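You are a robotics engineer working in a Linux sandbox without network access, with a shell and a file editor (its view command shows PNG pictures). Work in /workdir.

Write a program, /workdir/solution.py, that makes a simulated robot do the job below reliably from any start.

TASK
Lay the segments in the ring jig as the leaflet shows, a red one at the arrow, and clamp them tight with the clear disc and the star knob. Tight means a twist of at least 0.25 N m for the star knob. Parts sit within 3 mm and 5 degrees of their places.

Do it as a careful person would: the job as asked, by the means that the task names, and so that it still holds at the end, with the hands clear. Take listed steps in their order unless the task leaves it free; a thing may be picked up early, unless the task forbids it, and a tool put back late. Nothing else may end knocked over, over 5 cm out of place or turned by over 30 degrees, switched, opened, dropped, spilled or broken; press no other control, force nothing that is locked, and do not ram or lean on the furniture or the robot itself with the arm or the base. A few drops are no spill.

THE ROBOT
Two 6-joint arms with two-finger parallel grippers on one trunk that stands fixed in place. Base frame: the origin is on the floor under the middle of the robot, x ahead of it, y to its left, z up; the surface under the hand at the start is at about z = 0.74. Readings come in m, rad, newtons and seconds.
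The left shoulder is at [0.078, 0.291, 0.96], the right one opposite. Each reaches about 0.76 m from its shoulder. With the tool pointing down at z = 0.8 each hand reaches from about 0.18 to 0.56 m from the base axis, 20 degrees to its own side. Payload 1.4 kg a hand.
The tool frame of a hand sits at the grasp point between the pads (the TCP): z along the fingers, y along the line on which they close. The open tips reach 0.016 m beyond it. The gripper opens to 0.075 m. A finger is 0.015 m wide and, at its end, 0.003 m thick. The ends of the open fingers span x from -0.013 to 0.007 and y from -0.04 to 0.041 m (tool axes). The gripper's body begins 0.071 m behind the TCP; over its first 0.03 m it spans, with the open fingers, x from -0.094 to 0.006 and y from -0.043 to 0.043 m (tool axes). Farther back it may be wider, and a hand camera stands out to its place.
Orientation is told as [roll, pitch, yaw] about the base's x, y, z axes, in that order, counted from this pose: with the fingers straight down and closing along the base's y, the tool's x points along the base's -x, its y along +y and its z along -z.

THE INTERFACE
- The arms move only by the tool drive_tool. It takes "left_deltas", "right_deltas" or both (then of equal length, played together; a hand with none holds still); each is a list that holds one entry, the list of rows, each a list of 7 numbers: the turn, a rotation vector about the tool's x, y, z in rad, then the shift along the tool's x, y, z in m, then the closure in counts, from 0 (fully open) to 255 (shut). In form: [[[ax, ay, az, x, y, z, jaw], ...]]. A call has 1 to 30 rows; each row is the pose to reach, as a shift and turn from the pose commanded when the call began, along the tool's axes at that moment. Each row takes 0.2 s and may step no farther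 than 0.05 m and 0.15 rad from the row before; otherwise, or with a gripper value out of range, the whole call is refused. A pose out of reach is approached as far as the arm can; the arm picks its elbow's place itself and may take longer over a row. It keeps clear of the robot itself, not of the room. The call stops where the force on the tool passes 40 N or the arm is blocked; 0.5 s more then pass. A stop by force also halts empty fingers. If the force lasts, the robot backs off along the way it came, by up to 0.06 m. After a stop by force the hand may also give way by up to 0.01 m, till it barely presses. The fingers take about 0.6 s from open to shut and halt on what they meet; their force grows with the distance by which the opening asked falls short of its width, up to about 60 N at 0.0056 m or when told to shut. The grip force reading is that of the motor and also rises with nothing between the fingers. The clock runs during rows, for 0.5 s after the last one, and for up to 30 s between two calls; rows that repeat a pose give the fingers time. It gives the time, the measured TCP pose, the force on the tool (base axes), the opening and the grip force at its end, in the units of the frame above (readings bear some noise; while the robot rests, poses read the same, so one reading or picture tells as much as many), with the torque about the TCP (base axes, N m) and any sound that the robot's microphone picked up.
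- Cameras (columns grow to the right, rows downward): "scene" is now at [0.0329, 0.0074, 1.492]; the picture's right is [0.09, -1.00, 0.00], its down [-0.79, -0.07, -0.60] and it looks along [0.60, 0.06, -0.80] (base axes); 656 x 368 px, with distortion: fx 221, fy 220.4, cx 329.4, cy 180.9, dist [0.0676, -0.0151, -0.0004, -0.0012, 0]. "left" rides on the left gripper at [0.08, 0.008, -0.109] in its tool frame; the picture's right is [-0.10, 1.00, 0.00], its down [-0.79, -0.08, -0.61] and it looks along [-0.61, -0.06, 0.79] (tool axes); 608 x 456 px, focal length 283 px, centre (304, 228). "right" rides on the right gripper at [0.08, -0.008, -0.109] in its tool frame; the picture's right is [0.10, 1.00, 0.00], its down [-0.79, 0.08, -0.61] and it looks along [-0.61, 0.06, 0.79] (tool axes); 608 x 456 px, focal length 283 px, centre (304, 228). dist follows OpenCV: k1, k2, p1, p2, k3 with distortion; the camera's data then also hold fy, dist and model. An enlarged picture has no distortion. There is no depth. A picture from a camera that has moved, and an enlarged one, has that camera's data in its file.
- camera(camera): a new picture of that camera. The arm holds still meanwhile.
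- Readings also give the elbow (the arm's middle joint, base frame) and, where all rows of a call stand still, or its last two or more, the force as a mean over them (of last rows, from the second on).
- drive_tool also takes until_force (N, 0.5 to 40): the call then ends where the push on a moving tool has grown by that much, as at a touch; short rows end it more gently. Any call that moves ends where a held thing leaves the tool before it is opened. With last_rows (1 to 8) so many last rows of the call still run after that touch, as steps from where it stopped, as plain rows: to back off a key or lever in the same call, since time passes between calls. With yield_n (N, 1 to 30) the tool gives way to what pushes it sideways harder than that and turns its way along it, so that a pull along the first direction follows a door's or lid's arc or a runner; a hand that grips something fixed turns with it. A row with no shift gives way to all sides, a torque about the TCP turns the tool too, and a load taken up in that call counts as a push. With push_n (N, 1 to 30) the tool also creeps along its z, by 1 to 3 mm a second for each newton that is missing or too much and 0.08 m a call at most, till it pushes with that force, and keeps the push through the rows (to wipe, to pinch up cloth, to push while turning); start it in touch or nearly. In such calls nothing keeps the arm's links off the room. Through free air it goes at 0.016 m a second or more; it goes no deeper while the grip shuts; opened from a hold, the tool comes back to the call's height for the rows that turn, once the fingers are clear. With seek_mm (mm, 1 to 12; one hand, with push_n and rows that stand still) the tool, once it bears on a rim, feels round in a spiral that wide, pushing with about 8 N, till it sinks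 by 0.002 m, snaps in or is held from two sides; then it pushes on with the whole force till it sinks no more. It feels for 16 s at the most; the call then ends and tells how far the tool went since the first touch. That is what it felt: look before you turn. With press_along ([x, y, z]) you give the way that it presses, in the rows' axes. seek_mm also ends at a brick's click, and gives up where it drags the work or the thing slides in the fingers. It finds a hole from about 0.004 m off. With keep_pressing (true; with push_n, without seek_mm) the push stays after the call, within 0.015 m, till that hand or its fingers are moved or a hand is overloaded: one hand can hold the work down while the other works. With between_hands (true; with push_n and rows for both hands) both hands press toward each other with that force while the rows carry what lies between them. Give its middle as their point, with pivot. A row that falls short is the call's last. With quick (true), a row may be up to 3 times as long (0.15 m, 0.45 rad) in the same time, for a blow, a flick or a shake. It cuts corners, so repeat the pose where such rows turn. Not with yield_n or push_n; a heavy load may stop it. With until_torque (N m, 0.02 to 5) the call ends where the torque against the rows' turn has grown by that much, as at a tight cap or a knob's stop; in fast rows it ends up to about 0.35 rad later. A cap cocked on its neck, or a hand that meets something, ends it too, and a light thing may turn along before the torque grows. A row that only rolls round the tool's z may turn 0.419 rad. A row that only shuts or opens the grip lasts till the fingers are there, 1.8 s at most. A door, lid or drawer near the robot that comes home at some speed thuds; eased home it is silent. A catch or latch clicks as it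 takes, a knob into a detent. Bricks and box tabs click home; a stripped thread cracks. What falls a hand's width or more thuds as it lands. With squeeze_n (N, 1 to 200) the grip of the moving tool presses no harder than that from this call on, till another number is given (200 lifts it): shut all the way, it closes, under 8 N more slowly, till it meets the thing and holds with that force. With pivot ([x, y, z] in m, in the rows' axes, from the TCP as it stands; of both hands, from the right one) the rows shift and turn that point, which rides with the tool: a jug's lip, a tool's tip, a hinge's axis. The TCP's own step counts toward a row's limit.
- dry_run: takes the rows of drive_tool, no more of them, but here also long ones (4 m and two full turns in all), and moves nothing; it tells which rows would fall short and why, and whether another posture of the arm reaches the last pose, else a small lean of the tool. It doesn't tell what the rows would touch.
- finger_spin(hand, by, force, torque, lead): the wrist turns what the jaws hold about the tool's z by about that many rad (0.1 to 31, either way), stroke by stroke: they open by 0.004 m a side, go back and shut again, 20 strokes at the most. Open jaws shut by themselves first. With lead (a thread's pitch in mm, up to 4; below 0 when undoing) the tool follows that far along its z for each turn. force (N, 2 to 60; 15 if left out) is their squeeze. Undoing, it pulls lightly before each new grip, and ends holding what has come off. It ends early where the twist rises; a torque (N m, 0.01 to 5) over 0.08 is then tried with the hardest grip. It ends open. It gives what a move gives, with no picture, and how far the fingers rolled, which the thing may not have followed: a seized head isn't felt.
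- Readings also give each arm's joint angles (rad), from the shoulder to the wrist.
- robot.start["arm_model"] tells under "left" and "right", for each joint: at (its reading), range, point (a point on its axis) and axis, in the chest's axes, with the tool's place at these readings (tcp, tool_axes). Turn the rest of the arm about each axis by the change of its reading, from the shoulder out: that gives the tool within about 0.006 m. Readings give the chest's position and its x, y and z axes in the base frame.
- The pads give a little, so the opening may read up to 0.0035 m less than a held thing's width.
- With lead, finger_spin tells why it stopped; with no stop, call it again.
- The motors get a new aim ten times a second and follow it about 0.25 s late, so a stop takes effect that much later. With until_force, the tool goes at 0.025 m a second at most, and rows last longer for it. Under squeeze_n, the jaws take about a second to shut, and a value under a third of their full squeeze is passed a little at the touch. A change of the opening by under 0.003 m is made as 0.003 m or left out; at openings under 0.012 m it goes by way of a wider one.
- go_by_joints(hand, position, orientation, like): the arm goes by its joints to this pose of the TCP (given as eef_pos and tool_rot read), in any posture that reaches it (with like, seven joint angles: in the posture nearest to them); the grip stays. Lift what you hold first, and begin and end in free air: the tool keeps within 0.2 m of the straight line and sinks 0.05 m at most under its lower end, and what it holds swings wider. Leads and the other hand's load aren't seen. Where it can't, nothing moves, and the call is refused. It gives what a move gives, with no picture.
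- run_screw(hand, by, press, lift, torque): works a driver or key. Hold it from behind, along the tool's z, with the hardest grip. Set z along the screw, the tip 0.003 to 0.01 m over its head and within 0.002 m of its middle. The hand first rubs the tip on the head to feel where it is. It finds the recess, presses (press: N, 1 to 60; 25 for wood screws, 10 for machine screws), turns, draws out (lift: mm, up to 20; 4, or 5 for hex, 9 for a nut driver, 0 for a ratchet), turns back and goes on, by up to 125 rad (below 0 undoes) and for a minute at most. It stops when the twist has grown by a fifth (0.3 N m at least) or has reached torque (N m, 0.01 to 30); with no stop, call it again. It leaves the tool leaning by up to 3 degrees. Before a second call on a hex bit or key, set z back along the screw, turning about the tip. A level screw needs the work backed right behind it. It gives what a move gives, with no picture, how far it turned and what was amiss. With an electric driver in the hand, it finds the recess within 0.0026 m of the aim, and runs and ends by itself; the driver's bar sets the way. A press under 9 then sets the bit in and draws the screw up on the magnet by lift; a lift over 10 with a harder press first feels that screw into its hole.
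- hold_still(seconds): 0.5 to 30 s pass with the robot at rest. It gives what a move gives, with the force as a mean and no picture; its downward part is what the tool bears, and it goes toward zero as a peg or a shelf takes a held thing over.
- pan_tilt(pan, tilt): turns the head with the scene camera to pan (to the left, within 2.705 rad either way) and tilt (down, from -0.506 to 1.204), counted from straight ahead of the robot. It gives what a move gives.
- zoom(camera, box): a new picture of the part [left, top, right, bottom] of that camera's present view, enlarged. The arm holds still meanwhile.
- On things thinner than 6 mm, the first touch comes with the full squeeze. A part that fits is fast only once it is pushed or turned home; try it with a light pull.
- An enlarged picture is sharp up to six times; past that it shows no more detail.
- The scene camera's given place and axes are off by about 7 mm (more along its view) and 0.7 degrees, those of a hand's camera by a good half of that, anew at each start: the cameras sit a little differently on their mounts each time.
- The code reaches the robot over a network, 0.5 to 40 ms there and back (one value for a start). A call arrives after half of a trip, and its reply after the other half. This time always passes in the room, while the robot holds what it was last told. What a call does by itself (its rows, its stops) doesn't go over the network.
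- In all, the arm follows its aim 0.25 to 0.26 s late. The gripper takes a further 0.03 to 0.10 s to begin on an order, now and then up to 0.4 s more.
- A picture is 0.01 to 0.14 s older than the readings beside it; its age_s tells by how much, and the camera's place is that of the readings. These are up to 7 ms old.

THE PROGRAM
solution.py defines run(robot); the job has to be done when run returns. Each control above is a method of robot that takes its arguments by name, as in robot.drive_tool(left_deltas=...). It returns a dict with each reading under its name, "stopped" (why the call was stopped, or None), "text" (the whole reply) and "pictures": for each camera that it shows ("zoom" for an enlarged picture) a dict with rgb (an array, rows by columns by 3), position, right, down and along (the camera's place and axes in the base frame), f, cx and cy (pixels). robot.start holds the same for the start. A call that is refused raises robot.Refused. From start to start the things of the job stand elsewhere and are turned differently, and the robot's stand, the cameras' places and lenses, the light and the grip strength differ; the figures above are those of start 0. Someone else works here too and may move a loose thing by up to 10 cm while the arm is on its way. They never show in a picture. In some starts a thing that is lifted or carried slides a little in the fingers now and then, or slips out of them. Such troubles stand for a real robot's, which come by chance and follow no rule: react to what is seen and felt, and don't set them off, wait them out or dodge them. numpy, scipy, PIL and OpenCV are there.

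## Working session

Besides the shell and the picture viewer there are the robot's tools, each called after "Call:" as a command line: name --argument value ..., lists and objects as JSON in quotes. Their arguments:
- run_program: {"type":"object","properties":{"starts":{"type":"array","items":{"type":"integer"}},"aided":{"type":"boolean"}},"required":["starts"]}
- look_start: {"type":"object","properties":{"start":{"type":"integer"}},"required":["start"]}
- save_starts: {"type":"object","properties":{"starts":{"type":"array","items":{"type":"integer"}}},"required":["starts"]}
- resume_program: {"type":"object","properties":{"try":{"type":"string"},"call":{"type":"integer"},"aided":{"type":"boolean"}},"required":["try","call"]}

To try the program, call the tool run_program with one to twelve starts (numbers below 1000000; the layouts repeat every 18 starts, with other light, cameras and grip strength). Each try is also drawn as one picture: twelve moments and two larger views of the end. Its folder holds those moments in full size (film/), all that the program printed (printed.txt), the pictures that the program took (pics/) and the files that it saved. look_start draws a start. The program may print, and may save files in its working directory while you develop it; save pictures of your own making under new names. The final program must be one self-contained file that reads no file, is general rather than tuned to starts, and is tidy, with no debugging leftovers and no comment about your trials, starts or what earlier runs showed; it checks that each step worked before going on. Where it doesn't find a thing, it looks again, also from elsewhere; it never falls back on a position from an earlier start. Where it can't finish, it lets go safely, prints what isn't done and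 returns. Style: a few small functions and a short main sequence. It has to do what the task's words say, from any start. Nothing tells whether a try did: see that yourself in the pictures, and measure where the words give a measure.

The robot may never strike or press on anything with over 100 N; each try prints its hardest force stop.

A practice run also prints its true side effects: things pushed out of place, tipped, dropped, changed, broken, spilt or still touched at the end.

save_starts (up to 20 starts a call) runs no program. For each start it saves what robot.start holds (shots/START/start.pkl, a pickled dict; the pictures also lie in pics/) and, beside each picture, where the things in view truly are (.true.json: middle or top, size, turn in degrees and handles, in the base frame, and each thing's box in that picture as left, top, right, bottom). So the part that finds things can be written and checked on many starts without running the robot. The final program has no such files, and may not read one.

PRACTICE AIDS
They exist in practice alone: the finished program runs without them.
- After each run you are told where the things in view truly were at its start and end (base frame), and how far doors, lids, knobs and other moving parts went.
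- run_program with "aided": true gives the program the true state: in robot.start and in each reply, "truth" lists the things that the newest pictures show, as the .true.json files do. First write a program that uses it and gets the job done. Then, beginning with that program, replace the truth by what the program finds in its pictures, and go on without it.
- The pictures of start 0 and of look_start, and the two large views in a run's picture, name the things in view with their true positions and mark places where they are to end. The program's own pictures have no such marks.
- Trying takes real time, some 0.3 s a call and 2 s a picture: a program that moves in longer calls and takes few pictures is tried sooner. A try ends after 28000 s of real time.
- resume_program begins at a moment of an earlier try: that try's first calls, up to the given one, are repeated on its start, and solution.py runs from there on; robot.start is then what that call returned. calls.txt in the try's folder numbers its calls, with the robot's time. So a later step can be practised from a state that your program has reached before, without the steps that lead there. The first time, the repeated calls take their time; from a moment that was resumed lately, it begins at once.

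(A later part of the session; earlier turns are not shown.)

```bash
cd /workdir && cat src/f_table.py src/g_cal.py
```

```text
# ---------------------------------------------------------------- what lies on the table

TONES = {'red': (-0.7, 0.76, 0.2), 'dark': (-0.85, 0.23, 0.15), 'pale': (0, 0.06, 0.19), 'empty': (-0.1, 0, 0)}  # beside the plate's


class Heights:
    """A map of how high things stand, in cells of a millimetre."""
    CORNER, CELLS = np.array([0.0, -1.0]), (1000, 1700)

    def __init__(self, grid=None):
        self.grid = np.full(self.CELLS, TABLE, np.float32) if grid is None else grid.copy()

    def cells(self, points):
        cells = np.clip(((points[..., :2] - self.CORNER) * 1000).round().astype(int), 0, np.array(self.CELLS) - 1)
        return cells[..., 0], cells[..., 1]

    def under(self, points):
        return self.grid[self.cells(points)]

    def gap(self, poses, points, margins=0):
        """For each pose, how far the lowest of these points stays above the map."""
        placed = apply(poses, points)
        return (placed[..., 2] - self.under(placed) - margins).min(-1)

    def clearance(self, tools, opening):
        """How far the gripper stays above the map, less a margin that grows away from the fingertips."""
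        return self.gap(tools, gripper_points(opening), 0.07 * (0.016 - GRIPPER[:, 2]))

    def add(self, corners, grow=0):
        """Raises the map to the upper side of the convex body with these corners."""
        rows, columns = self.cells(corners)
        window = tuple(slice(max(index.min() - grow, 0), index.max() + grow + 1) for index in (rows, columns))
        xy = np.dstack(np.mgrid[window]) / 1000 + self.CORNER
        planes = ConvexHull(corners).equations
        level = -(xy @ planes[:, :2].T + planes[:, 3]) / np.where(abs(planes[:, 2]) < 1e-6, 1e-6, planes[:, 2])
        top, bottom = level[..., planes[:, 2] > -1e-6].min(-1), level[..., planes[:, 2] <= -1e-6].max(-1)
        body = cv2.dilate(np.where(top >= bottom, top, 0).astype(np.float32), disc(grow))
        known = self.grid[window]
        np.maximum(known, body[:known.shape[0], :known.shape[1]], out=known)


def disc(radius):
    return cv2.getStructuringElement(cv2.MORPH_ELLIPSE, (2 * radius + 1,) * 2)


def prism(outline, top):
    return np.array([[x, y, z] for x, y in outline[:, :2] for z in (TABLE - 0.001, top)])


def blobs(mask, least):
    """The pixels of each patch that is large enough, the largest first."""
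    _, labels, stats, _ = cv2.connectedComponentsWithStats(cv2.morphologyEx(mask.astype(np.uint8), cv2.MORPH_OPEN, disc(1)))
    order = 1 + np.argsort(-stats[1:, cv2.CC_STAT_AREA])
    return [np.argwhere(labels == i)[:, ::-1] for i in order if stats[i, cv2.CC_STAT_AREA] >= least]


def leaflet_slope(hull):
    """From the leaflet's outline as cast on the table: the ends of its foot, and the way from there to its top."""
    sides = np.roll(hull, -1, 0) - hull
    foot = np.argmax(abs(sides[:, 1]) * (hull[:, 0] + sides[:, 0] / 2 < hull[:, 0].min() + 0.06))
    along = unit(sides[foot]) * np.sign(sides[foot, 1])
    back = np.cross(along, Z)
    ends = ((hull - hull[foot]) @ along)[(hull - hull[foot]) @ back < 0.1]
    return hull[foot] + np.outer([ends.min(), ends.max()], along), 0.2 * back + 0.3 * Z


def patches(tone):
    """Where the tone, told as its difference from the table's, is that of each kind of part."""
    bright, red, yellow = np.moveaxis(tone, -1, 0)
    black, brass = (bright < -0.42) & (red < 0.05) & ((red > -0.07) | (bright < -1)), (yellow > 0.4) & (red < yellow / 2)
    return {('disc', 'knob'): binary_opening(binary_fill_holes(binary_closing(black | brass, disc(2))), disc(4)), ('red',): red > 0.42,
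            ('dark',): (red > 0.08) & (red <= 0.42) & (red > yellow + 0.03) & (bright < -0.25),
            ('pale',): (yellow > 0.05) & (red < yellow) & (red > -0.1) & (bright > -0.7)}


def face_down(shape, pose):
    """That pose set exactly on a face, or None where it leans."""
    normals = shape.faces @ pose[:3, :3].T
    lowest = normals[normals[:, 2].argmin()]
    return frame(swing_onto(lowest, -Z) @ pose[:3, :3], pose[:3, 3]) if lowest[2] < -np.cos(rad(11)) else None


def orientations(downs, step):
    """All turns that have one of these directions pointing down, in steps of yaw."""
    return (about(Z, rad(np.arange(0, 360, step)))[:, None] @ swing_onto(downs, -Z)).reshape(-1, 3, 3)


def spread(count, widest):
    """Directions spread evenly round -z, up to that angle from it."""
    drop = 1 - (np.arange(count) + 0.5) / count * (1 - np.cos(widest))
    return unit(np.c_[np.cos(2.4 * np.arange(count)), np.sin(2.4 * np.arange(count)), -drop / np.sqrt(1 - drop ** 2)])


LYING = {SEGMENT: orientations(SEGMENT.faces[1:5], 15), KNOB: orientations(KNOB.faces[:3], 15), DISC: np.eye(3)[None]}
LEANING = {SEGMENT: orientations(spread(20, rad(90)), 20), DISC: swing_onto(spread(24, rad(35)), -Z),
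           KNOB: (swing_onto(spread(80, rad(180)), -Z)[:, None] @ about(Z, rad([0, 30]))).reshape(-1, 3, 3)}
COCKED = nudge(np.r_[np.zeros((1, 6)), np.c_[ring(0.22, 0, 6), ring(0, 0.0035, 6)]])  # a segment in its pocket, or on a wall of it


def identify(view, shape, middle):
    """The pose of a part of that shape whose middle is about there, and how well it fits."""
    strays = ring(0.005, 0, 4) if shape is SEGMENT else np.r_[ring(0.008, 0, 6), ring(0.016, 0, 12)]
    middles = np.r_[[middle], middle + strays][:, None]
    pose, score = best_fit(view, shape, frame(LYING[shape], middles), 7, RESTING)
    if score < 0.68:
        other, other_score = best_fit(view, shape, frame(LEANING[shape], middles[:7]), 7, LEVEL)
        if other_score > score + 0.05:
            return other, other_score
    return pose, score


def seat(view, shape, pose, heights):
    """Slides a part along the line of sight till it rests on the map."""
    ray = (pose[:3, 3] - view.pose[:3, 3]) / (view.pose[2, 3] - pose[2, 3])
    poses = shifted(pose, np.outer(np.arange(-0.05, 0.04, 0.0005), ray))
    feet = np.r_[shape.points, shape.corners]
    if face_down(shape, pose) is not None:
        feet = (pose[2, :3] * (shape.corners @ pose[2, :3]).min())[None]
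    return poses[(heights.gap(poses, feet) < 0.0003).argmax()]


def is_cocked(view, pocket):
    poses, scores = fit(view, SEGMENT_TOP, pocket @ COCKED, [5, 4, 3, 2], np.array([0.1, 0.1, 0.1, 0.002, 0.002, 0.001]))
    return poses[scores.argmax(), 2, 2] < np.cos(rad(7))


class Part:
    def __init__(self, kind, pose):
        self.kind, self.shape, self.pose = kind, SHAPES[kind], pose

    def turn_up(self, up):
        """A segment is alike on both sides: this counts the side that faces up as its top."""
        if self.shape is SEGMENT and self.pose[:3, 2] @ up < 0:
            self.pose = self.pose @ frame(DOWN)

    @property
    def corners(self):
        return apply(self.pose, self.shape.corners)

    def is_still(self, view):
        """Whether this view shows the part where it was."""
        poses, scores = fit(view, self.shape, self.pose, [3, 2, 2], RESTING)
        return scores[0] > 0.5 and abs(poses[0] - self.pose)[:3, 3].max() < 0.003 and abs(poses[0] - self.pose).max() < 0.1


class Table:
    """The work as the scene camera shows it. The jig, as first seen, fixes the frame for everything."""

    def __init__(self, robot, pan):
        self.robot, self.fix, self.jig = robot, np.eye(4), np.eye(4)
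        self.loose, self.filled, self.topmost, self.tight = [], [], None, False
        robot.pan_tilt(pan=pan, tilt=1.0)
        self.picture = robot.camera(camera='scene')['pictures']['scene']
        seen, _ = self.find_jig(self.look(np.array([0.46, -0.1, TABLE]), 1.4), FREE)
        self.jig = frame(about(Z, yaw_of(seen)), [*seen[:2, 3], TABLE])
        self.fix = self.jig @ inv(seen)

    def look(self, point, span):
        whole = View(self.picture, self.fix @ camera_pose(self.picture))
        picture = self.robot.zoom(camera='scene', box=whole.box(point, span))['pictures']['zoom']
        return View(picture, self.fix @ camera_pose(picture))

    @property
    def pockets(self):
        return self.jig @ POCKETS

    @property
    def progress(self):
        return len(self.filled) + (1 + (self.topmost.kind == 'knob') + self.tight if self.topmost else 0)

    @property
    def due(self):
        """The kind of part that the leaflet asks for next."""
        missing = [colour for pocket, colour in enumerate(PATTERN) if pocket not in self.filled]
        return 'knob' if self.topmost else min(missing, key=LAYING_ORDER.index, default='disc')

    def heights(self, without=None):
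        heights = Heights(self.fixed.grid)
        for part in self.loose:
            if part is not without:
                heights.add(part.corners, 2)
            if part.shape is DISC:
                heights.add(apply(part.pose, PLATE))
        return heights

    def laid_jig(self, view, jig):
        """The shape of the laid segments' tops and of as much of the jig as they leave in sight."""
        covered = np.zeros_like(view.hidden)
        for corners in apply(jig @ POCKETS[self.filled], SEGMENT.corners * [1.15, 1.15, 1]):
            covered |= view.outline(corners, 2)
        in_sight = sample(covered, view.pixels(apply(jig, JIG.points))) == 0
        tops = [each for top in apply(POCKETS[self.filled], SEGMENT.corners[:4]) for each in loop(top, Z, 4, 0.15)]
        return Shape(tops, bright=[[part[in_sight] for part in JIG.parts]])

    def find_jig(self, wide, leeway):
        """Finds the green base round a plate, then fits the jig close up and turns it to its arrow."""
        places = np.r_[combinations(np.arange(0.3, 0.66, 0.004), np.arange(-0.6, 0.4, 0.004), [TABLE + 0.01])].T
        green = (wide.tone[..., 1] < np.median(wide.tone[..., 1]) - 0.2).astype(np.float32)
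        votes = sum(weight * sample(green, wide.pixels(places[:, None] + ring(radius, 0, 24))).mean(1)
                    for radius, weight in ((0.104, 1), (0.116, 1), (0.08, -2), (0.05, -2)))
        guess = frame(pos=places[votes.argmax()] - 0.01 * Z)
        view = self.look(guess[:3, 3] + RIM * Z, 0.38)
        span = np.arange(-2, 3) * 0.005
        jig, score = best_fit(view, self.laid_jig(view, self.jig) if self.filled else JIG, around(guess, span, span, yaw_of(self.jig) + rad([-10, 0, 10])), 7, leeway)
        if score < 0.25:
            raise Trouble('the jig is not to be seen')
        turns = jig @ frame(about(Z, rad(30) * np.arange(12)))
        arrow = np.array([[x, y, RIM] for x in (0.092, 0.096) for y in (-0.002, 0.002)])
        return turns[sample(view.tone[..., 1], view.pixels(apply(turns, arrow))).mean(1).argmax()], view

    def work_area(self, view):
        """Where each pixel meets the table, and which of them lie within reach. Sets the view's tones off from the table's."""
        places = view.ground(np.dstack(np.mgrid[:view.rgb.shape[0], :view.rgb.shape[1]][::-1]), TABLE)
        area = (abs(places[..., 0] - 0.45) < 0.27) & (abs(places[..., 1] - self.jig[1, 3]) < 0.56) & (view.hidden == 0)
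        tones = view.tone[area]
        view.tone -= np.median(tones[tones[:, 2] > np.median(tones[:, 2]) - 0.04], 0)
        stand = (places[..., 0] < 0.23) & (view.tone[..., 0] < -0.3) & (view.tone[..., 1] < 0.05)
        return places, area & ~stand

    def survey(self):
        wide = self.look(np.array([0.46, self.jig[1, 3], TABLE]), 1.25)
        jig, close = self.find_jig(wide, RESTING)
        self.jig = frame(about(Z, yaw_of(jig)), [*jig[:2, 3], TABLE])
        self.find_topmost(close)
        if not self.topmost:
            self.find_laid(close)
        self.map_fixtures(wide)
        self.loose = [part for part in self.loose if part.is_still(wide)]
        self.find_loose(wide, self.look)

    def find_topmost(self, view):
        """The disc or the knob, whichever sits uppermost on the stud."""
        found = []
        for kind, seated in SEATED.items():
            guesses = self.jig @ frame(about(Z, rad([0, 15, 30, 45])), np.outer(seated + np.arange(0, 0.03, 0.004), Z)[:, None])
            found.append((*best_fit(view, SHAPES[kind], guesses, 4, ON_STUD), kind))
        pose, score, kind = max(found, key=lambda each: each[1])
        dev('topmost', None, f'{[(k, round(float(s), 2), ((p - self.jig)[:3, 3] * 1e3).round(1)) for p, s, k in found]}', *([view, (SHAPES[kind], pose)] if len(self.filled) == 12 else []))  # DEV
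        self.topmost = Part(kind, pose) if score > 0.45 else None

    def find_laid(self, view):
        """Which pockets hold a segment of their colour that sits well down in them."""
        poses, scores = fit(view, SEGMENT_TOP, self.pockets, [5, 4, 3, 2], np.array([0.005, 0.005, 0.1, 0.003, 0.003, 0.0003]))
        plate = np.median(sample(view.tone, view.pixels(apply(self.jig, ring(0.088, FLOOR, 36)))), 0)
        tones = np.median(sample(view.tone, view.pixels(apply(self.pockets, SEGMENT_TOP.points * [0.6, 0.6, 1]))), 1) - plate
        kinds = [min(TONES, key=lambda kind: norm((tone - TONES[kind]) * [0.15, 1, 1])) for tone in tones]
        offsets = norm((poses - self.pockets)[:, :3, 3], axis=1)
        dev('laid', None, f'{"".join(k[0] for k in kinds)} {scores.round(2)} {(offsets * 1e3).round(1)}', view, (SEGMENT_TOP, poses))  # DEV
        self.filled = [i for i, pocket in enumerate(self.pockets)
                       if kinds[i] == PATTERN[i] and scores[i] > 0.55 and offsets[i] < 0.0025 and not is_cocked(view, pocket)]

    def map_fixtures(self, view):
        """Maps the leaflet, the boards, the robot's stand, the wall and the jig with what is laid in it.
        coloured lists what shows the parts' tones without being a loose part."""
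        self.fixed, self.coloured = Heights(), [apply(self.jig, ring(0.012, RIM, 8) + 0.094 * X)]
        places, area = self.work_area(view)
        clear = view.outline(apply(self.jig, ring(0.105, FLOOR, 24)), 2) == 0
        bright, red, yellow = np.moveaxis(view.tone, -1, 0)
        for paper in blobs(clear & (bright > -0.2) & (yellow < -0.05) & (abs(places[..., 0] - 0.74) < 0.12), 2000)[:1]:
            foot, slope = leaflet_slope(view.ground(cv2.convexHull(paper.astype(np.int32))[:, 0], TABLE))
            self.fixed.add(np.r_[foot, foot + slope, foot + slope * [1, 1, 0]], 2)
            self.coloured.append(np.r_[foot + 0.1 * slope, foot + slope])
            clear &= view.outline(np.r_[foot, foot + slope], 2) == 0
        for board in blobs(area & clear & (yellow < -0.07) & (red < -0.055) & (red > -0.25) & (abs(bright + 0.2) < 0.4), 2000):
            box = cv2.minAreaRect(view.ground(board, TABLE + BOARD)[:, :2].astype(np.float32))
            self.fixed.add(prism(cv2.boxPoints(box), TABLE + BOARD), 2)
        self.fixed.add(prism(combinations((0, STAND), (-1, 1)).T, TABLE + 0.03))
        self.fixed.add(prism(combinations((0, 1), (self.jig[1, 3] + WALL, 1)).T, 2.0))
        self.fixed.add(prism(apply(self.jig, ring(0.1415, 0, 4, rad(45))), TABLE + BASE), 1)
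        for radius, top in ((0.093, FLOOR), (0.087, RIM), (0.008, STUD_TOP)):
            self.fixed.add(prism(apply(self.jig, ring(radius, 0, 24)), TABLE + top))
        for corners in apply(self.pockets[self.filled], SEGMENT.corners):
            self.fixed.add(corners)
            if self.due not in SEATED:
                self.coloured.append(corners)
        if self.topmost:
            self.fixed.add(self.topmost.corners)
            self.fixed.add(apply(self.jig, PLATE + SEATED['disc'] * Z))
            self.coloured.append(apply(self.jig, barrel(0.021, SEATED['disc'] - 0.005, self.topmost.corners[:, 2].max() - TABLE)))

    def find_loose(self, wide, look):
        """Looks closely at all patches in the parts' tones that nothing known accounts for."""
        close, rest = None, self.work_area(wide)[1]
        for corners in self.coloured + [part.corners for part in self.loose]:
            rest &= wide.outline(corners, 2) == 0
        for kinds, mask in patches(wide.tone).items():
            untried = mask & (self.due not in SEATED or self.due in kinds)
            while (depth := cv2.distanceTransform((untried & rest).astype(np.uint8), cv2.DIST_L2, 5)).max() > 3.5:
                pixel = np.array(np.unravel_index(depth.argmax(), depth.shape)[::-1])
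                patch = np.argwhere(depth > 1)[:, ::-1]
                for _ in range(3):
                    pixel = patch[norm(patch - pixel, axis=1) < 13].mean(0)
                middle = wide.ground(pixel, TABLE + 0.02)
                if close is None or sample(close.hidden, close.pixels(middle + ring(0.04, 0, 8))).any():
                    close = look(middle, 0.42)
                pose, score, kind = max(((*identify(close, SHAPES[kind], middle), kind) for kind in kinds), key=lambda found: found[1])
                untried &= wide.outline(middle + ring(0.016, 0, 8)) == 0
                getattr(self, 'dev', []).append((kind, score, pose, close))  # DEV
                if score > 0.45 and mask[wide.outline(apply(pose, 0.8 * SHAPES[kind].corners)) > 0].mean() > 0.55:
                    poses, _ = fit(close, SHAPES[kind], seat(close, SHAPES[kind], pose, self.fixed), [3, 2], RESTING)
                    self.loose.append(Part(kind, poses[0]))
                    rest &= wide.outline(self.loose[-1].corners, 2) == 0


# ---------------------------------------------------------------- learning where the hands truly are

def fingertips(views):
    """The two fingertips as rays of the camera: the top ends of what is dark in all pictures."""
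    bright = np.max([view.rgb.max(2) for view in views], 0).astype(np.float32)
    bright = cv2.resize(bright, None, fx=4, fy=4, interpolation=cv2.INTER_CUBIC)
    body = cv2.resize(views[0].hidden, None, fx=4, fy=4, interpolation=cv2.INTER_NEAREST)[20:-20, 20:-20] > 0
    level = 0.7 * np.median(bright[20:-20, 20:-20][body]) + 0.3 * np.median(bright[20:-20, 20:-20][~body])
    columns, rows = blobs(bright < level, 0)[0].T
    tips = []
    for half in (columns < bright.shape[1] / 2, columns >= bright.shape[1] / 2):
        top = rows[half].min()
        tips.append([columns[half][rows[half] < top + 4].mean() + 0.5, top])
    return (np.array(tips) / 4 - 0.5 - views[0].middle) / views[0].f


def viewpoints(arm, table, target, distances, count):
    """Tool poses, as unlike as can be, from which the hand's camera sees the target above the fingers."""
    yaw, lean, roll, distance = combinations(rad(np.arange(0, 360, 30)), rad([0, 15, 30, 45]), rad(np.arange(0, 360, 20)), distances)
    rot = about(Z, yaw) @ about(Y, lean) @ about(Z, roll) @ DOWN
    sight = arm.mount[:3, 3] + np.outer(distance, [-0.45, 0, 0.89])
    poses = frame(rot, target - (rot @ sight[..., None])[..., 0])
    steep = unit((poses @ arm.mount)[:, :3, 3] - target)[:, 2] > 0.68
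    poses = poses[steep & (poses[:, 2, 3] > TABLE + 0.12) & (arm.leeway(poses) > 0.08)]
    poses = poses[table.fixed.clearance(poses, OPEN) > 0.04]
    angles = arm.angles_for(poses) * [3, 2, 1, 1, 3, 1]
    chosen = list(np.argsort(-norm(angles - np.median(angles, 0), axis=1))[:1])
    while len(chosen) < min(count, len(poses)):
        chosen.append(norm(angles[:, None] - angles[chosen], axis=2).min(1).argmax())
    return poses[sorted(chosen, key=lambda i: angles[i, 5])]


def calibrate(arm, table):
    """Looks at the jig from several postures, to learn where the hand and its camera truly are."""
    views, sightings = [], []
    for angles in arm.angles_for(viewpoints(arm, table, table.jig[:3, 3] + RIM * Z, (0.22, 0.27, 0.32), 8)):
        arm.travel(arm.pose_at(angles), table.fixed)
        views.append(arm.masked(arm.look()))
        span = np.arange(-4, 5) * 0.008 if len(sightings) < 3 else np.arange(-2, 3) * 0.006
        seen, score = best_fit(views[-1], JIG, around(table.jig, span, span), 7, np.array([0.1] * 3 + [0.03] * 3))
        dev('cal', arm, f'{score:.2f} {(seen - table.jig)[:3, 3].round(4)}', views[-1], (JIG, seen))  # DEV
        if score > 0.35:
            sightings.append((arm.angles, table.jig @ inv(seen) @ views[-1].pose))
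            arm.calibrate(sightings)
    arm.park()
    if len(sightings) < 6:
        raise Trouble(f'the {arm.side} hand did not see the jig')
    misses = arm.calibrate(sightings, fingertips(views))
    dev('calibrated', arm, str([len(sightings), np.sqrt((misses[:-4] ** 2).mean()).round(2), misses[-4:].round(1), arm.offsets.round(3), arm.base[:3, 3].round(4), arm.mount[:3, 3].round(4)]))  # DEV
```

```bash
cd /workdir && cat src/h_plan.py
```

```text
# ---------------------------------------------------------------- choosing grasps and places

HOVER = 0.06
BETWEEN_ARMS = np.array([0.34, 0])
NEVER = 100.0  # the cost of what can't be done
Move = collections.namedtuple('Move', 'cost arm part grasp')


def grasp_table(poses, width, costs, ways):
    """A record for each tool pose, in the part's frame, and each way to come at it: with some room beside the pads,
    and straight or with a tilt that the part follows as they shut."""
    records = []
    for room, tilt in ways:
        entries = poses @ frame(pos=0.008 * Z) @ frame(about(X, tilt)) @ frame(pos=-0.008 * Z)
        extra = 150 * (0.009 - room) + 5 * abs(tilt)
        records += [(pose, entry, width, width + 2 * room, cost + extra) for pose, entry, cost in zip(poses, entries, costs)]
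    return np.array(records, [('pose', float, (4, 4)), ('entry', float, (4, 4)), ('width', float), ('opening', float), ('cost', float)])


def segment_grasps(closing, width, outward, face, least, extra, tilts=()):
    """Grasps along one axis of a segment, in which the pads cover at least that share of the face."""
    sign, angle, shift, depth = combinations((1, -1), rad(np.arange(0, 360, 7.5)), (-0.007, -0.0035, 0, 0.0035), (-0.005, -0.001, 0.002, 0.005))
    y, z = np.outer(sign, closing), about(closing, angle) @ np.roll(closing, 1)
    poses = frame(np.stack([np.cross(y, z), y, z], -1), outward * Y) @ frame(pos=np.c_[-shift, 0 * shift, depth - 0.016])
    patch = apply(inv(poses), np.unique(combinations(*[np.linspace(-1, 1, 12)] * 3).T * face, axis=0) + outward * Y)
    share = ((patch[..., 2] < 0.016) & (patch[..., 0] < 0.007) & (patch[..., 0] > patch[..., 2] - 0.02)).mean(1)
    costs = extra - 0.6 * np.log(share + 0.01) + 30 * abs(shift + 0.002)
    ways = [(0.0035, 0)] + list(itertools.product((0.006, 0.009), (0, *tilts)))
    return grasp_table(poses[share > least], width, costs[share > least], ways)


def round_grasps(step, widest, depth, lean_cost):
    """Grasps across the hub or the knob, up to some degrees off its axis, with the fingertips that far past its middle."""
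    yaw, lean = combinations(rad(np.arange(0, 360, step)), rad(np.arange(-widest, widest + 1, 7.5)))
    poses = frame(about(Z, yaw) @ about(Y, lean) @ DOWN, np.outer(0.004 * np.sin(1.3 * abs(lean)) + 0.004 - depth, Z))
    return grasp_table(poses @ frame(pos=-0.012 * Z), 0.041, np.minimum(lean_cost * abs(lean), 3), [(0.005, 0), (0.009, 0)])


GRASPS = {DISC: round_grasps(15, 30, 0.0005, 1), KNOB: round_grasps(30, 150, 0.003, 10),
          SEGMENT: np.r_[segment_grasps(Y, 0.030, 0.0, (0.011, 0, 0.01), 0.2, 0),
                         segment_grasps(Z, 0.020, 0.001, (0.014, 0.014, 0), 0.11, 0, (-0.42, -0.25, 0.25, 0.42)),
                         segment_grasps(X, 0.038, 0.013, (0, 0.002, 0.01), 0.35, 1.2),
                         segment_grasps(X, 0.037, 0.006, (0, 0.002, 0.01), 0.35, 4)]}
TIPPING = {SEGMENT: rad([0, 12, 24, 32, 40]), KNOB: rad([0, 15, 30, 45, 60, 70, 90]), DISC: [0]}  # how far from flat it may be let go


def strain(arm, tools, rise=HOVER):
    """A cost for leaning and for nearing the arm's limits, at these poses and above them."""
    leeway = np.minimum(arm.leeway(tools), arm.leeway(backed(tools, rise)))
    lean = np.arccos(np.clip(-tools[..., 2, 2], -1, 1))
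    return np.where((leeway > 0) & (lean < rad(60)), 1.5 * lean ** 2 + np.exp(-abs(leeway) / 0.12), NEVER)


def crowding(gaps, weight=1000):
    """A cost for a gripper that passes things by less than its margins."""
    return np.where(gaps > -0.003, weight * np.maximum(0.002 - gaps, 0), NEVER)


def graspable(arm, part, heights):
    """The grasps by which this arm can take the part, with what they cost there."""
    grasps = GRASPS[part.shape].copy()
    grasps['cost'] += strain(arm, part.pose @ grasps['entry'])
    grasps = grasps[grasps['cost'] < NEVER]
    gaps = [heights.clearance(backed(part.pose @ grasps['entry'], back), grasps['opening']) for back in (0, 0.012, 0.03)]
    grasps['cost'] += crowding(np.min(gaps, 0))
    return grasps[grasps['cost'] < NEVER]


def seats(kind):
    """The poses, in the jig's frame, in which a part of that kind may end."""
    if kind in SEATED:
        return frame(about(Z, rad(np.arange(0, 360, 10))), SEATED[kind] * Z)
    return POCKETS[np.array(PATTERN) == kind]


def seat_costs(arm, table, kind, heights, holds):
    """For each tool pose on the part and each seat: the cost of lowering the part into it."""
    poses = table.jig @ seats(kind)
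    tools = poses @ holds[:, None]
    if kind in SEATED:
        return np.where(holds[:, None, 2, 2] < -0.8, strain(arm, tools), NEVER)
    costs = strain(arm, tools, 0.04) + 2 * (1 - abs(holds[:, None, 2, 2]))
    costs[abs(holds[:, 1, 1]) < 0.95] = NEVER
    costs[:, heights.gap(poses, SEGMENT_TOP.points * 0.8) < 0.005] = NEVER
    able = costs < NEVER
    costs[able] += crowding(np.minimum(*(heights.clearance(tools[able], opening) for opening in (0.030, 0.038))), 300)
    return costs


def rest_places(arms, table, kind):
    """Free places and turns for a part to lie flat, each with the cost of bringing it to its seat from there."""
    heights, spots = table.heights(), combinations(np.arange(0.29, 0.56, 0.015), np.arange(-0.45, 0.3, 0.015), [0]).T
    patch = np.concatenate([ring(radius, 0, 60) for radius in np.arange(0, 0.085 if kind == 'disc' else 0.05, 0.008)])
    levels = heights.under(spots[:, None] + patch)
    spots[:, 2] = levels[:, 0]
    spots = spots[(np.ptp(levels, axis=1) < 0.001) & (levels[:, 0] < TABLE + BOARD + 0.001)]
    spots = spots[np.argsort(norm(spots[:, :2] - BETWEEN_ARMS, axis=1))[:90:9]]
    places = frame(about(Z, rad(np.arange(0, 360, 15))), spots[:, None])
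    grasps = GRASPS[SHAPES[kind]]
    grasps, costs = grasps[grasps['opening'] > grasps['width'] + 0.017], np.full(places.shape[:2], 10.0)
    for arm in arms:
        laying = grasps['cost'] + seat_costs(arm, table, kind, heights, grasps['pose']).min(1)
        best = np.argsort(laying)[:60]
        tools = shifted(places, 0.01 * Z)[:, :, None] @ grasps['pose'][best]
        totals = strain(arm, tools) + laying[best]
        tools = np.take_along_axis(tools, totals.argmin(-1)[..., None, None, None], 2)[:, :, 0]
        costs = np.minimum(costs, totals.min(-1) + crowding(heights.clearance(tools, 0.048)))
    costs = np.max([np.roll(costs, step, 1) for step in (-1, 0, 1)], 0) + 2 * norm(spots[:, None, :2] - BETWEEN_ARMS, axis=-1)
    return places.reshape(-1, 4, 4), costs.ravel()


def plan_release(arm, shape, grasps, rests, heights):
    """The best of these grasps for setting a part down, flat or so that it tips flat: cost, grasp and tool pose."""
    index, flip, tip = combinations(np.argsort(grasps['cost'])[:500], (0, np.pi) if shape is SEGMENT else [0], TIPPING[shape])
    grasps = grasps[index.astype(int)]
    tools = frame(about(Y, flip)) @ grasps['pose']
    tools = frame(turn(unit(np.cross(tools[:, :3, 2], -Z)) * tip[:, None])) @ tools
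    tools = shifted(tools, np.outer(-apply(tools @ inv(grasps['pose']), shape.corners)[..., 2].min(1), Z))
    lean = np.arccos(np.clip(-tools[:, 2, 2], -1, 1))
    drop = np.maximum(0.002 - Heights().clearance(shifted(tools, TABLE * Z), grasps['width'] + 0.01), 0)
    costs = grasps['cost'] + 2 * tip + lean ** 2 + 400 * drop + NEVER * (lean > rad(60))
    best = np.argsort(costs)[:100]
    tools = rests[0][:, None] @ shifted(tools, np.outer(drop, Z))[best]
    costs = costs[best] + rests[1][:, None] + strain(arm, tools)
    for place, way in zip(*np.unravel_index(np.argsort(costs, None)[:3000], costs.shape)):
        grasp, tool = grasps[best[way]], tools[place, way]
        if costs[place, way] < NEVER and heights.clearance(np.array([tool, backed(tool, 0.03)]), grasp['width'] + 0.01).min() > 0.001:
            return costs[place, way], grasp, tool
    return NEVER, None, None


def plan_move(arms, table, parts, whim):
    """The best way to lay one of these parts at once, or else to set one down so that it can be laid from there.
    whim varies the choice and sets it against setting down."""
    picks, moves = [], []
    for part in parts:
        part.turn_up(Z)
        heights = table.heights(without=part)
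        picks += [(arm, part, grasps, heights) for arm in arms if len(grasps := graspable(arm, part, heights))]
    for arm, part, grasps, heights in picks:
        grasps['cost'] += whim * np.random.rand(len(grasps))
        if part.kind == table.due:
            totals = grasps['cost'] + seat_costs(arm, table, part.kind, heights, grasps['pose']).min(1)
            moves.append(Move(totals.min(), arm, part, grasps[totals.argmin()]))
    if min([move.cost for move in moves], default=NEVER) > 2.5:
        rests = {kind: rest_places(arms, table, kind) for kind in {part.kind for part in parts}}
        for arm, part, grasps, heights in picks:
            cost, grasp, _ = plan_release(arm, part.shape, grasps, rests[part.kind], heights)
            moves.append(Move(cost + 1 + 5 * whim, arm, part, grasp))
    return min((move for move in moves if move.cost < NEVER), key=lambda move: move.cost, default=None)


def in_the_way(arms, table, part):
    """The other parts that lie near the hand in the best grasp of this one."""
    grasps = np.concatenate([graspable(arm, part, table.fixed) for arm in arms])
    hand = apply(part.pose @ grasps['entry'][np.argsort(grasps['cost'])[:1]], gripper_points(0.05))
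    return [other for other in table.loose if other is not part and (norm(hand - other.pose[:3, 3], axis=-1) < 0.04).any()]


def choose_move(arms, table, whim):
    """First what lies astray on the jig, then a part that is due, or else one that is in its way."""
    astray = [part for part in table.loose if norm((part.pose - table.jig)[:2, 3]) < (0.16 if part.shape is DISC else 0.09)]
    due = [part for part in table.loose if part.kind == table.due]
    move = plan_move(arms, table, astray, whim) or plan_move(arms, table, due, whim) \
        or plan_move(arms, table, [other for part in due for other in in_the_way(arms, table, part)], whim)
    if not move:
        raise Trouble(f'no {table.due} part can be taken')
    return move
```

```bash
cd /workdir && cat src/i_act.py src/j_main.py; cat dev_tail.txt
```

```text
# ---------------------------------------------------------------- taking and laying parts

SEARCH = np.arange(-2, 3) * 0.005
ON_PADS = np.array([0.005, 1, 0.005, 0.1, 0.0003, 0.1])
SLIGHTLY = np.array([0.1, 0.1, 0.1, 0.02, 0.02, 0.02])
BEVEL = 0.00075  # a held segment lies this much nearer to the camera's side than its edges tell
LEAD_IN = 0.0075  # the knob rests this far above its seat before its thread takes
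TIGHT = 0.45  # the twist at which the knob is left, N m


def angle_between(pose, other):
    return norm(rotvec(pose[:3, :3].T @ other[:3, :3]))


def withdraw(arms):
    for arm in arms:
        if abs(arm.aim - REST[arm.side]).max() > 0.001:
            arm.go([arm.angles_for(backed(arm.pose, 0.02)), arm.lifted(arm.angles, 0.92)])
            arm.park()


def search(arms, table):
    """Looks over the table with the hands' cameras till a part that is due turns up."""
    for arm, aside in ((arms[0], 0.25 * Y), (arms[1], -0.25 * Y), (arms[1], -0.1 * X)):
        for pose in viewpoints(arm, table, table.jig[:3, 3] + aside, (0.38, 0.44), 2):
            if all(part.kind != table.due for part in table.loose):
                arm.travel(pose, table.heights())
                view = arm.masked(arm.look())
                table.find_loose(view, arm.look)
                dev('search', arm, ''.join(p.kind[0] for p in table.loose), view, *[(p.shape, p.pose) for p in table.loose])  # DEV
        withdraw([arm])


def close_on(arm, tool, grasp):
    """Lowers the fingers round a part, shuts them and lifts it."""
    arm.opening = grasp['opening']
    arm.settle(backed(tool, 0.025), 0.001 + (grasp['opening'] - grasp['width']) / 16)
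    arm.line(tool, 0.01, free=False)
    if (arm.pose - tool)[2, 3] < 0.006:
        arm.grip(0)
    dev('grip', arm, f'width {arm.width:.4f} miss {((arm.pose - tool)[:3, 3] * 1e3).round(1)}')  # DEV
    if not -0.005 < arm.width - grasp['width'] < 0.003:
        let_go(arm, grasp['opening'])
        raise Trouble('the fingers did not close on the part')
    arm.line(backed(tool, 0.04))


def let_go(arm, opening):
    arm.held = None
    arm.grip(opening)
    arm.line(backed(arm.pose, 0.04))


def take(arms, table, whim):
    """Chooses a part, finds it again from close above it and picks it up. Gives the arm that holds it."""
    for _ in range(3):
        cost, arm, part, grasp = choose_move(arms, table, whim)
        dev('move', arm, f'{part.kind} at {part.pose[:3, 3].round(3)} c{cost:.1f} w{grasp["width"] * 1e3:.0f}/{grasp["opening"] * 1e3:.0f} tilt{np.degrees(angle_between(grasp["pose"], grasp["entry"])):.0f}')  # DEV
        withdraw([other for other in arms if other is not arm])
        arm.opening = OPEN
        arm.travel(backed(part.pose @ grasp['entry'], HOVER), table.heights())
        view = arm.masked(arm.look(part.pose[:3, 3], 0.2))
        seen, score = best_fit(view, part.shape, around(part.pose, SEARCH, SEARCH), 8, FREE if part.shape is SEGMENT else SLIGHTLY)
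        dev('take', arm, f'{score:.2f} off {((seen - part.pose)[:3, 3] * 1e3).round(1)} {np.degrees(angle_between(seen, part.pose)):.1f}deg', view, (part.shape, seen))  # DEV
        if score < 0.42:
            table.loose.remove(part)
            raise Trouble('the part is not where it was')
        as_planned = angle_between(seen, part.pose) < rad(12) and abs(seen[2, 3] - part.pose[2, 3]) < 0.008
        part.pose = seen if face_down(part.shape, seen) is None else face_down(part.shape, seen)
        if as_planned and arm.leeway(part.pose @ grasp['entry']) > -0.05:
            table.loose.remove(part)
            close_on(arm, part.pose @ grasp['entry'], grasp)
            arm.held = Part(part.kind, inv(grasp['pose']))
            return arm
    raise Trouble('it is not clear how the part lies')


def find_held(arm, view):
    """Finds where the held part sits between the fingers, and tells whether it did.
    Faces that lie on the pads can only slide on them."""
    pose, leeway = arm.held.pose, FREE
    if arm.width < 0.033:
        closing = pose[:3, abs(pose[1, :3]).argmax()]
        pose = frame(swing_onto(closing * np.sign(closing[1]), Y) @ pose[:3, :3], pose[:3, 3])
    if arm.width < 0.033 or arm.held.shape is not SEGMENT:
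        pose, leeway = shifted(pose, -pose[1, 3] * Y), ON_PADS + np.r_[0.3 * abs(pose[:3, 2]) * (arm.held.shape is KNOB), 0, 0, 0]
    x, z, slew = combinations(0.8 * SEARCH, 0.8 * SEARCH, 45 * SEARCH)
    guesses = frame(about(Y, slew) @ pose[:3, :3], pose[:3, 3] + np.c_[x, 0 * x, z])
    seen, score = best_fit(view.seen_from(arm.mount), arm.held.shape, guesses, 8, leeway)
    dev('hold', arm, f'{score:.2f} moved {((seen - arm.held.pose)[:3, 3] * 1e3).round(1)} {np.degrees(angle_between(seen, arm.held.pose)):.1f}deg', view, (arm.held.shape, arm.pose @ seen))  # DEV
    if score > 0.4:
        arm.held.pose = shifted(seen, BEVEL * X) if arm.held.shape is SEGMENT else seen
    return score > 0.4


def sight_jig(arm, table, view, jig):
    """Where the jig is for this hand in this posture."""
    shape = table.laid_jig(arm.masked(view), jig)
    if arm.held:
        view.hide(apply(arm.pose, arm.held.corners))
    seen, score = best_fit(view, shape, around(jig, SEARCH[1:4], SEARCH[1:4]), 8, SLIGHTLY)
    dev('jig', arm, f'{score:.2f} off {((seen - jig)[:3, 3] * 1e3).round(1)} {np.degrees(angle_between(seen, jig)):.1f}deg', view, (shape, seen))  # DEV
    if score < 0.3:
        raise Trouble('the jig is not where it was')
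    return seen


def insert(arm, table, seat, entry):
    """Brings the held part over its seat by sight and lowers it, and tells whether it went in.
    entry is how far above the seat it begins to go in."""
    def tool_at(height):
        return jig @ shifted(seat, height * Z) @ inv(arm.held.pose)

    def miss():
        return (inv(jig) @ arm.pose @ arm.held.pose - seat)[:3, 3]

    def look(free):
        nonlocal jig
        view = arm.look(arm.pose[:3, 3], 0.2)
        found = not free or find_held(arm, view)
        jig = sight_jig(arm, table, view, jig)
        return found

    def lower(height):
        arm.line(tool_at(height - 0.002), 0.005, free=False)
        dev('down', arm, f'{(miss() * 1e3).round(1)}')  # DEV
        look(free=False)
        dev('seen', arm, f'{(miss() * 1e3).round(1)}')  # DEV
        return miss()[2] < height + 0.004

    jig = table.jig
    arm.travel(tool_at(entry + 0.024), table.heights())
    for _ in range(5):
        if not look(free=True) or strain(arm, tool_at(0), 0) >= NEVER:
            break
        arm.settle(tool_at(entry + 0.005), 0.001)
        look(free=True)
        dev('above', arm, f'{(miss() * 1e3).round(1)}')  # DEV
        if norm(miss()[:2]) > 0.0012:
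            arm.settle(tool_at(entry + 0.005), 0.001)
        if (entry < 0.015 or lower(entry - 0.007)) and lower(0):
            return True
        arm.line(tool_at(entry + 0.02))
    return False


def lay(arm, table):
    """Lays the held part in a seat that this grasp allows, and tells whether it did."""
    part = arm.held
    costs = seat_costs(arm, table, part.kind, table.heights(), inv(part.pose)[None])[0]
    seat = seats(part.kind)[costs.argmin()]
    dev('place', arm, f'{costs.argmin()} {costs.min():.2f}')  # DEV
    if part.shape is SEGMENT:
        seat, entry = seat @ frame(pos=0.0005 * Y), 0.02 if part.kind == LAYING_ORDER[-1] else RIM - FLOOR
    else:
        seat, entry = (seat, STUD_TOP - FLOOR - 0.02) if part.shape is DISC else (shifted(seat, LEAD_IN * Z), 0.005)
    went_in = costs.min() < NEVER and insert(arm, table, seat, entry)
    if went_in:
        let_go(arm, 0.038 if part.shape is SEGMENT else 0.056)
    return went_in


def set_down(arms, arm, table):
    """Puts the held part on a free place, turned so that it can be laid from there."""
    part, heights = arm.held, table.heights()
    grasps = grasp_table([inv(part.pose)], arm.width + 0.001, [0], [(0.005, 0)])
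    _, grasp, tool = plan_release(arm, part.shape, grasps, rest_places(arms, table, part.kind), heights)
    if tool is None:
        raise Trouble('there is no place to put the part')
    arm.travel(backed(tool, 0.03), heights)
    arm.line(shifted(tool, -0.0015 * Z), 0.008, free=False)
    let_go(arm, grasp['opening'])


def move_part(arms, table, whim):
    """Takes a part, unless a hand holds one already, and lays it in its seat or else sets it down."""
    if not any(arm.held for arm in arms):
        search(arms, table)
    arm = next((arm for arm in arms if arm.held), None) or take(arms, table, whim)
    found = find_held(arm, arm.look(arm.pose[:3, 3], 0.2))
    arm.held.turn_up(-Z)
    if not (found and arm.held.kind == table.due and lay(arm, table)):
        set_down(arms, arm, table)


# ---------------------------------------------------------------- the knob

def longest_stroke(arms, table):
    """The arm that can turn the knob farthest in one go, and its tool poses on the way, in the jig's frame."""
    strokes = []
    for arm, lean in itertools.product(arms, rad([0, -10, 10, -20, 20])):
        tools = frame(about(Z, -rad(np.arange(0, 720, 10))) @ about(Y, lean) @ DOWN, SEATED['knob'] * Z) @ frame(pos=-0.013 * Z)
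        able = np.r_[False, strain(arm, table.jig @ tools, 0.02) < NEVER, False]
        strokes += [(min(end - first, 18) - 10 * abs(lean), arm, tools[first:end]) for first, end in np.nonzero(np.diff(able))[0].reshape(-1, 2)]
    if not strokes:
        raise Trouble('the knob is out of reach')
    return max(strokes, key=lambda stroke: stroke[0])[1:]


def screw_down(arms, table):
    """Turns the knob stroke by stroke till its twist, less the joints' friction, shows it tight."""
    arm, stroke = longest_stroke(arms, table)
    arm.opening, twists = 0.058, []
    arm.travel(backed(table.jig @ stroke[0], 0.03), table.heights())
    view = arm.look(arm.pose[:3, 3], 0.2)
    view.hide(apply(table.jig, barrel(0.024, 0.04, 0.09)))
    tools = sight_jig(arm, table, view, table.jig) @ stroke
    arm.settle(tools[0], 0.001)
    while len(twists) < 360:
        arm.grip(0)
        if not 0.035 < arm.width < 0.046:
            break
        for angles in arm.angles_for(shifted(tools[1:], -0.0015 * Z)):
            arm.go([angles], free=False)
            twists.append(arm.twist)
            if arm.twist > TIGHT + min(np.median(twists), 0.2):
                dev('tight', arm, f'{len(twists)} {twists[-8:]} {np.median(twists)}')  # DEV
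                table.tight = True
                return let_go(arm, 0.058)
        dev('stroke', arm, f'{arm.width} {twists[-len(tools) + 1:]}')  # DEV
        arm.grip(0.058)
        arm.go(arm.angles_for(tools[::-1]))
    let_go(arm, 0.058)
    raise Trouble('the knob does not come tight')


# ---------------------------------------------------------------- the job

PATIENCE = 12  # how many steps in a row may bring no progress


def get_ready(robot, arms, pan):
    table = Table(robot, pan)
    table.survey()
    for arm in arms:
        calibrate(arm, table)
    return table


def undone(table):
    """What is still to be done, in words; nothing when the job is finished."""
    if not table:
        return 'the jig was not found'
    if not table.topmost:
        return f'{12 - len(table.filled)} segments, the disc and the knob are not in place'
    if table.topmost.kind == 'disc':
        return 'the knob is not on the stud'
    if not table.tight:
        return 'the knob is not tight'
    if table.topmost.pose[2, 3] > TABLE + SEATED['knob'] + 0.003:
        return 'the knob has jammed above its seat'


def clear_hands(arms, table):
    for arm in arms:
        with contextlib.suppress(Trouble, arm.robot.Refused):
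            if arm.held:
                set_down(arms, arm, table)
        with contextlib.suppress(Trouble, arm.robot.Refused):
            withdraw([arm])


def run(robot):
    arms, table = [Arm(robot, side) for side in ('left', 'right')], None
    arms, table = dev_resume(robot, arms)  # DEV
    reached = stalls = 0
    while stalls < PATIENCE:
        try:
            withdraw(arms)
            table = table or get_ready(robot, arms, -0.15 + 0.25 * np.sin(stalls))
            dev_state(arms, table)  # DEV
            table.survey()
            dev('survey', None, f'filled {table.filled} loose {"".join(s.kind[0] if s.shape is SEGMENT else s.kind[0].upper() for s in table.loose)}')  # DEV
            if table.progress > reached:
                reached, stalls = table.progress, 0
            if table.tight:
                break
            if table.topmost and table.topmost.kind == 'knob':
                screw_down(arms, table)
            else:
                move_part(arms, table, 0.3 * max(stalls - 1, 0))
        except (Trouble, robot.Refused) as trouble:
            print('Trying again:', trouble)
            dev('TROUBLE', None, str(trouble))  # DEV
        stalls += 1
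    clear_hands(arms, table)
    print(f'Not done: {undone(table)}.' if undone(table) else 'Done: the ring is laid and clamped.')


# ---- dev harness
import pickle, traceback, base64, zlib
STEPS = 60
KEEP = True
STATE = None
_dev = {'n': 0}
class Logged:
    def __init__(s, robot):
        s._r = robot; s.start = robot.start; s.Refused = robot.Refused; s.calls = 0; s.last = robot.start; s.truth = None; s.t = 0
    def __getattr__(s, name):
        f = getattr(s._r, name)
        def g(**k):
            if name == 'drive_tool' and _dev.get('slip') is not None:
                key = [x for x in k if 'deltas' in x][0]; rows = k[key][0]
                if rows[0][6] < 255: _dev['slip'] = None
                elif len(rows) > _dev['slip']:
                    n = _dev['slip']; _dev['slip'] = None
                    f(**{key: [rows[:n] + [r[:6] + [_dev['jaw']] for r in rows[n:n + 2]]]}); s.calls += 2
                    r = f(**{key: [[[0] * 6 + [_dev['jaw']]] * 2]})
                    print(f"[{s.calls} {s.t:.0f}s] FORCED row {n}/{len(rows)} at {np.round(r[key[:-7] + '_eef_pos'], 3)}", file=_dev['file'], flush=True)
                    return dict(r, stopped='the held thing left the tool')
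                else: _dev['slip'] -= len(rows)
            s.calls += 1; r = f(**k); s.last = r; s.t = r.get('t', s.t)
            if r.get('truth'): s.truth = r['truth']
            if r.get('stopped') or 'sound' in str(list(r)): print(f"[{s.calls} {s.t:.0f}s] REPLY {name} {r.get('stopped')} {[(k, r[k]) for k in r if 'sound' in k]}", file=_dev['file'], flush=True)
            return r
        return g
def dev_state(arms, table):
    plain = lambda o: {k: (v.kind, v.pose) if isinstance(v, Part) else [(p.kind, p.pose) for p in v] if k == 'loose' else vars(v) if k == 'link' else dict(v, rgb=v['rgb'].shape) if k == 'picture' else v
                       for k, v in vars(o).items() if k not in ('robot', 'reply', 'fixed', 'open_table')}
    _dev['states'][_dev['robot'].calls] = pickle.loads(pickle.dumps([plain(o) for o in (*arms, table)]))
    print(f"[{_dev['robot'].calls} {_dev['robot'].t:.0f}s] state", file=_dev['file'], flush=True)
    _dev['slip'] = None
    if len(_dev["states"]) > STEPS: raise KeyError('STEPS')
def dev_resume(robot, arms):
    if STATE is None:
        return arms, None
    robot.calls, state = pickle.loads(zlib.decompress(base64.b64decode(STATE)))
    out = []
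    for cls, d in zip((Arm, Arm, Table), state):
        o = cls.__new__(cls); o.__dict__.update(d); o.robot = robot; o.picture = dict(d['picture'], rgb=np.zeros(d['picture']['rgb'], np.uint8))
        for k in ('held', 'topmost'):
            if d.get(k): setattr(o, k, Part(*d[k]))
        if cls is Arm: o.link = Linkage.__new__(Linkage); o.link.__dict__.update(d['link'])
        else: o.loose = [Part(*p) for p in d['loose']]; o.tight = d.get('tight', False)
        out.append(o)
    return out[:2], out[2]
def dev(tag, arm, text, view=None, *marks):
    r = _dev['robot']; name = ''
    if view is not None:
        _dev['n'] += 1; name = f"d{_dev['n']:03d}_{tag}.jpg"
        im = cv2.resize(view.rgb[..., ::-1], None, fx=1.5, fy=1.5, interpolation=cv2.INTER_CUBIC)
        for shape, poses in marks:
            for p in np.reshape(poses, (-1, 4, 4)):
                seen = find_edges(view, shape, p[None], 2.5)[4]
                for u in view.pixels(apply(p, shape.points))[seen[0] > 0]:
                    cv2.circle(im, tuple((((u + .5) * 1.5 - .5) * 8).astype(int).tolist()), 10, (0, 255, 0), -1, cv2.LINE_AA, 3)
        cv2.putText(im, f'{name} {text}', (3, 16), 0, .55, (255, 0, 255), 1)
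        cv2.imwrite(name, im, [cv2.IMWRITE_JPEG_QUALITY, 85])
        if KEEP: _dev['views'].append(dict(name=name, rgb=cv2.imencode('.png', view.rgb)[1], f=view.f, middle=view.middle, pose=view.pose, hidden=np.packbits(view.hidden), marks=[m[1] for m in marks], tool=arm.pose if arm else None, width=arm.width if arm else None, mount=arm.mount if arm else None, truth=r.truth))
    print(f"[{r.calls} {r.t:.0f}s] {tag} {arm.side[0] if arm else ''} {text} {name}", file=_dev['file'], flush=True)
FORCE = None
_take = take
def take(*a):
    arm = _take(*a); kind = arm.held.kind
    if FORCE:
        n = _dev.setdefault('taken', collections.Counter()); n[kind] += 1
        rng = np.random.default_rng(int(abs(arm.pose[0, 3]) * 1e9) + _dev['robot'].calls)
        if rng.random() < (FORCE[0] if kind not in SEATED else FORCE[1] * (n[kind] <= FORCE[2])):
            _dev['slip'] = int(rng.integers(0, 34)); _dev['jaw'] = 40 if kind in SEATED else 80
    return arm
_run = run
def run(robot):
    if STATE is not None:
        Arm.__init__ = lambda *a: None
    np.set_printoptions(suppress=True, linewidth=200)
    _dev.update(robot=Logged(robot), file=open('dev.txt', 'w'), views=[], states={})
    try:
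        _run(_dev['robot'])
    except Exception:
        print(traceback.format_exc()[-900:])
    pickle.dump({'LOG': LOG, 'views': _dev['views'], 'states': _dev['states']}, open('dev.pkl', 'wb'))
```

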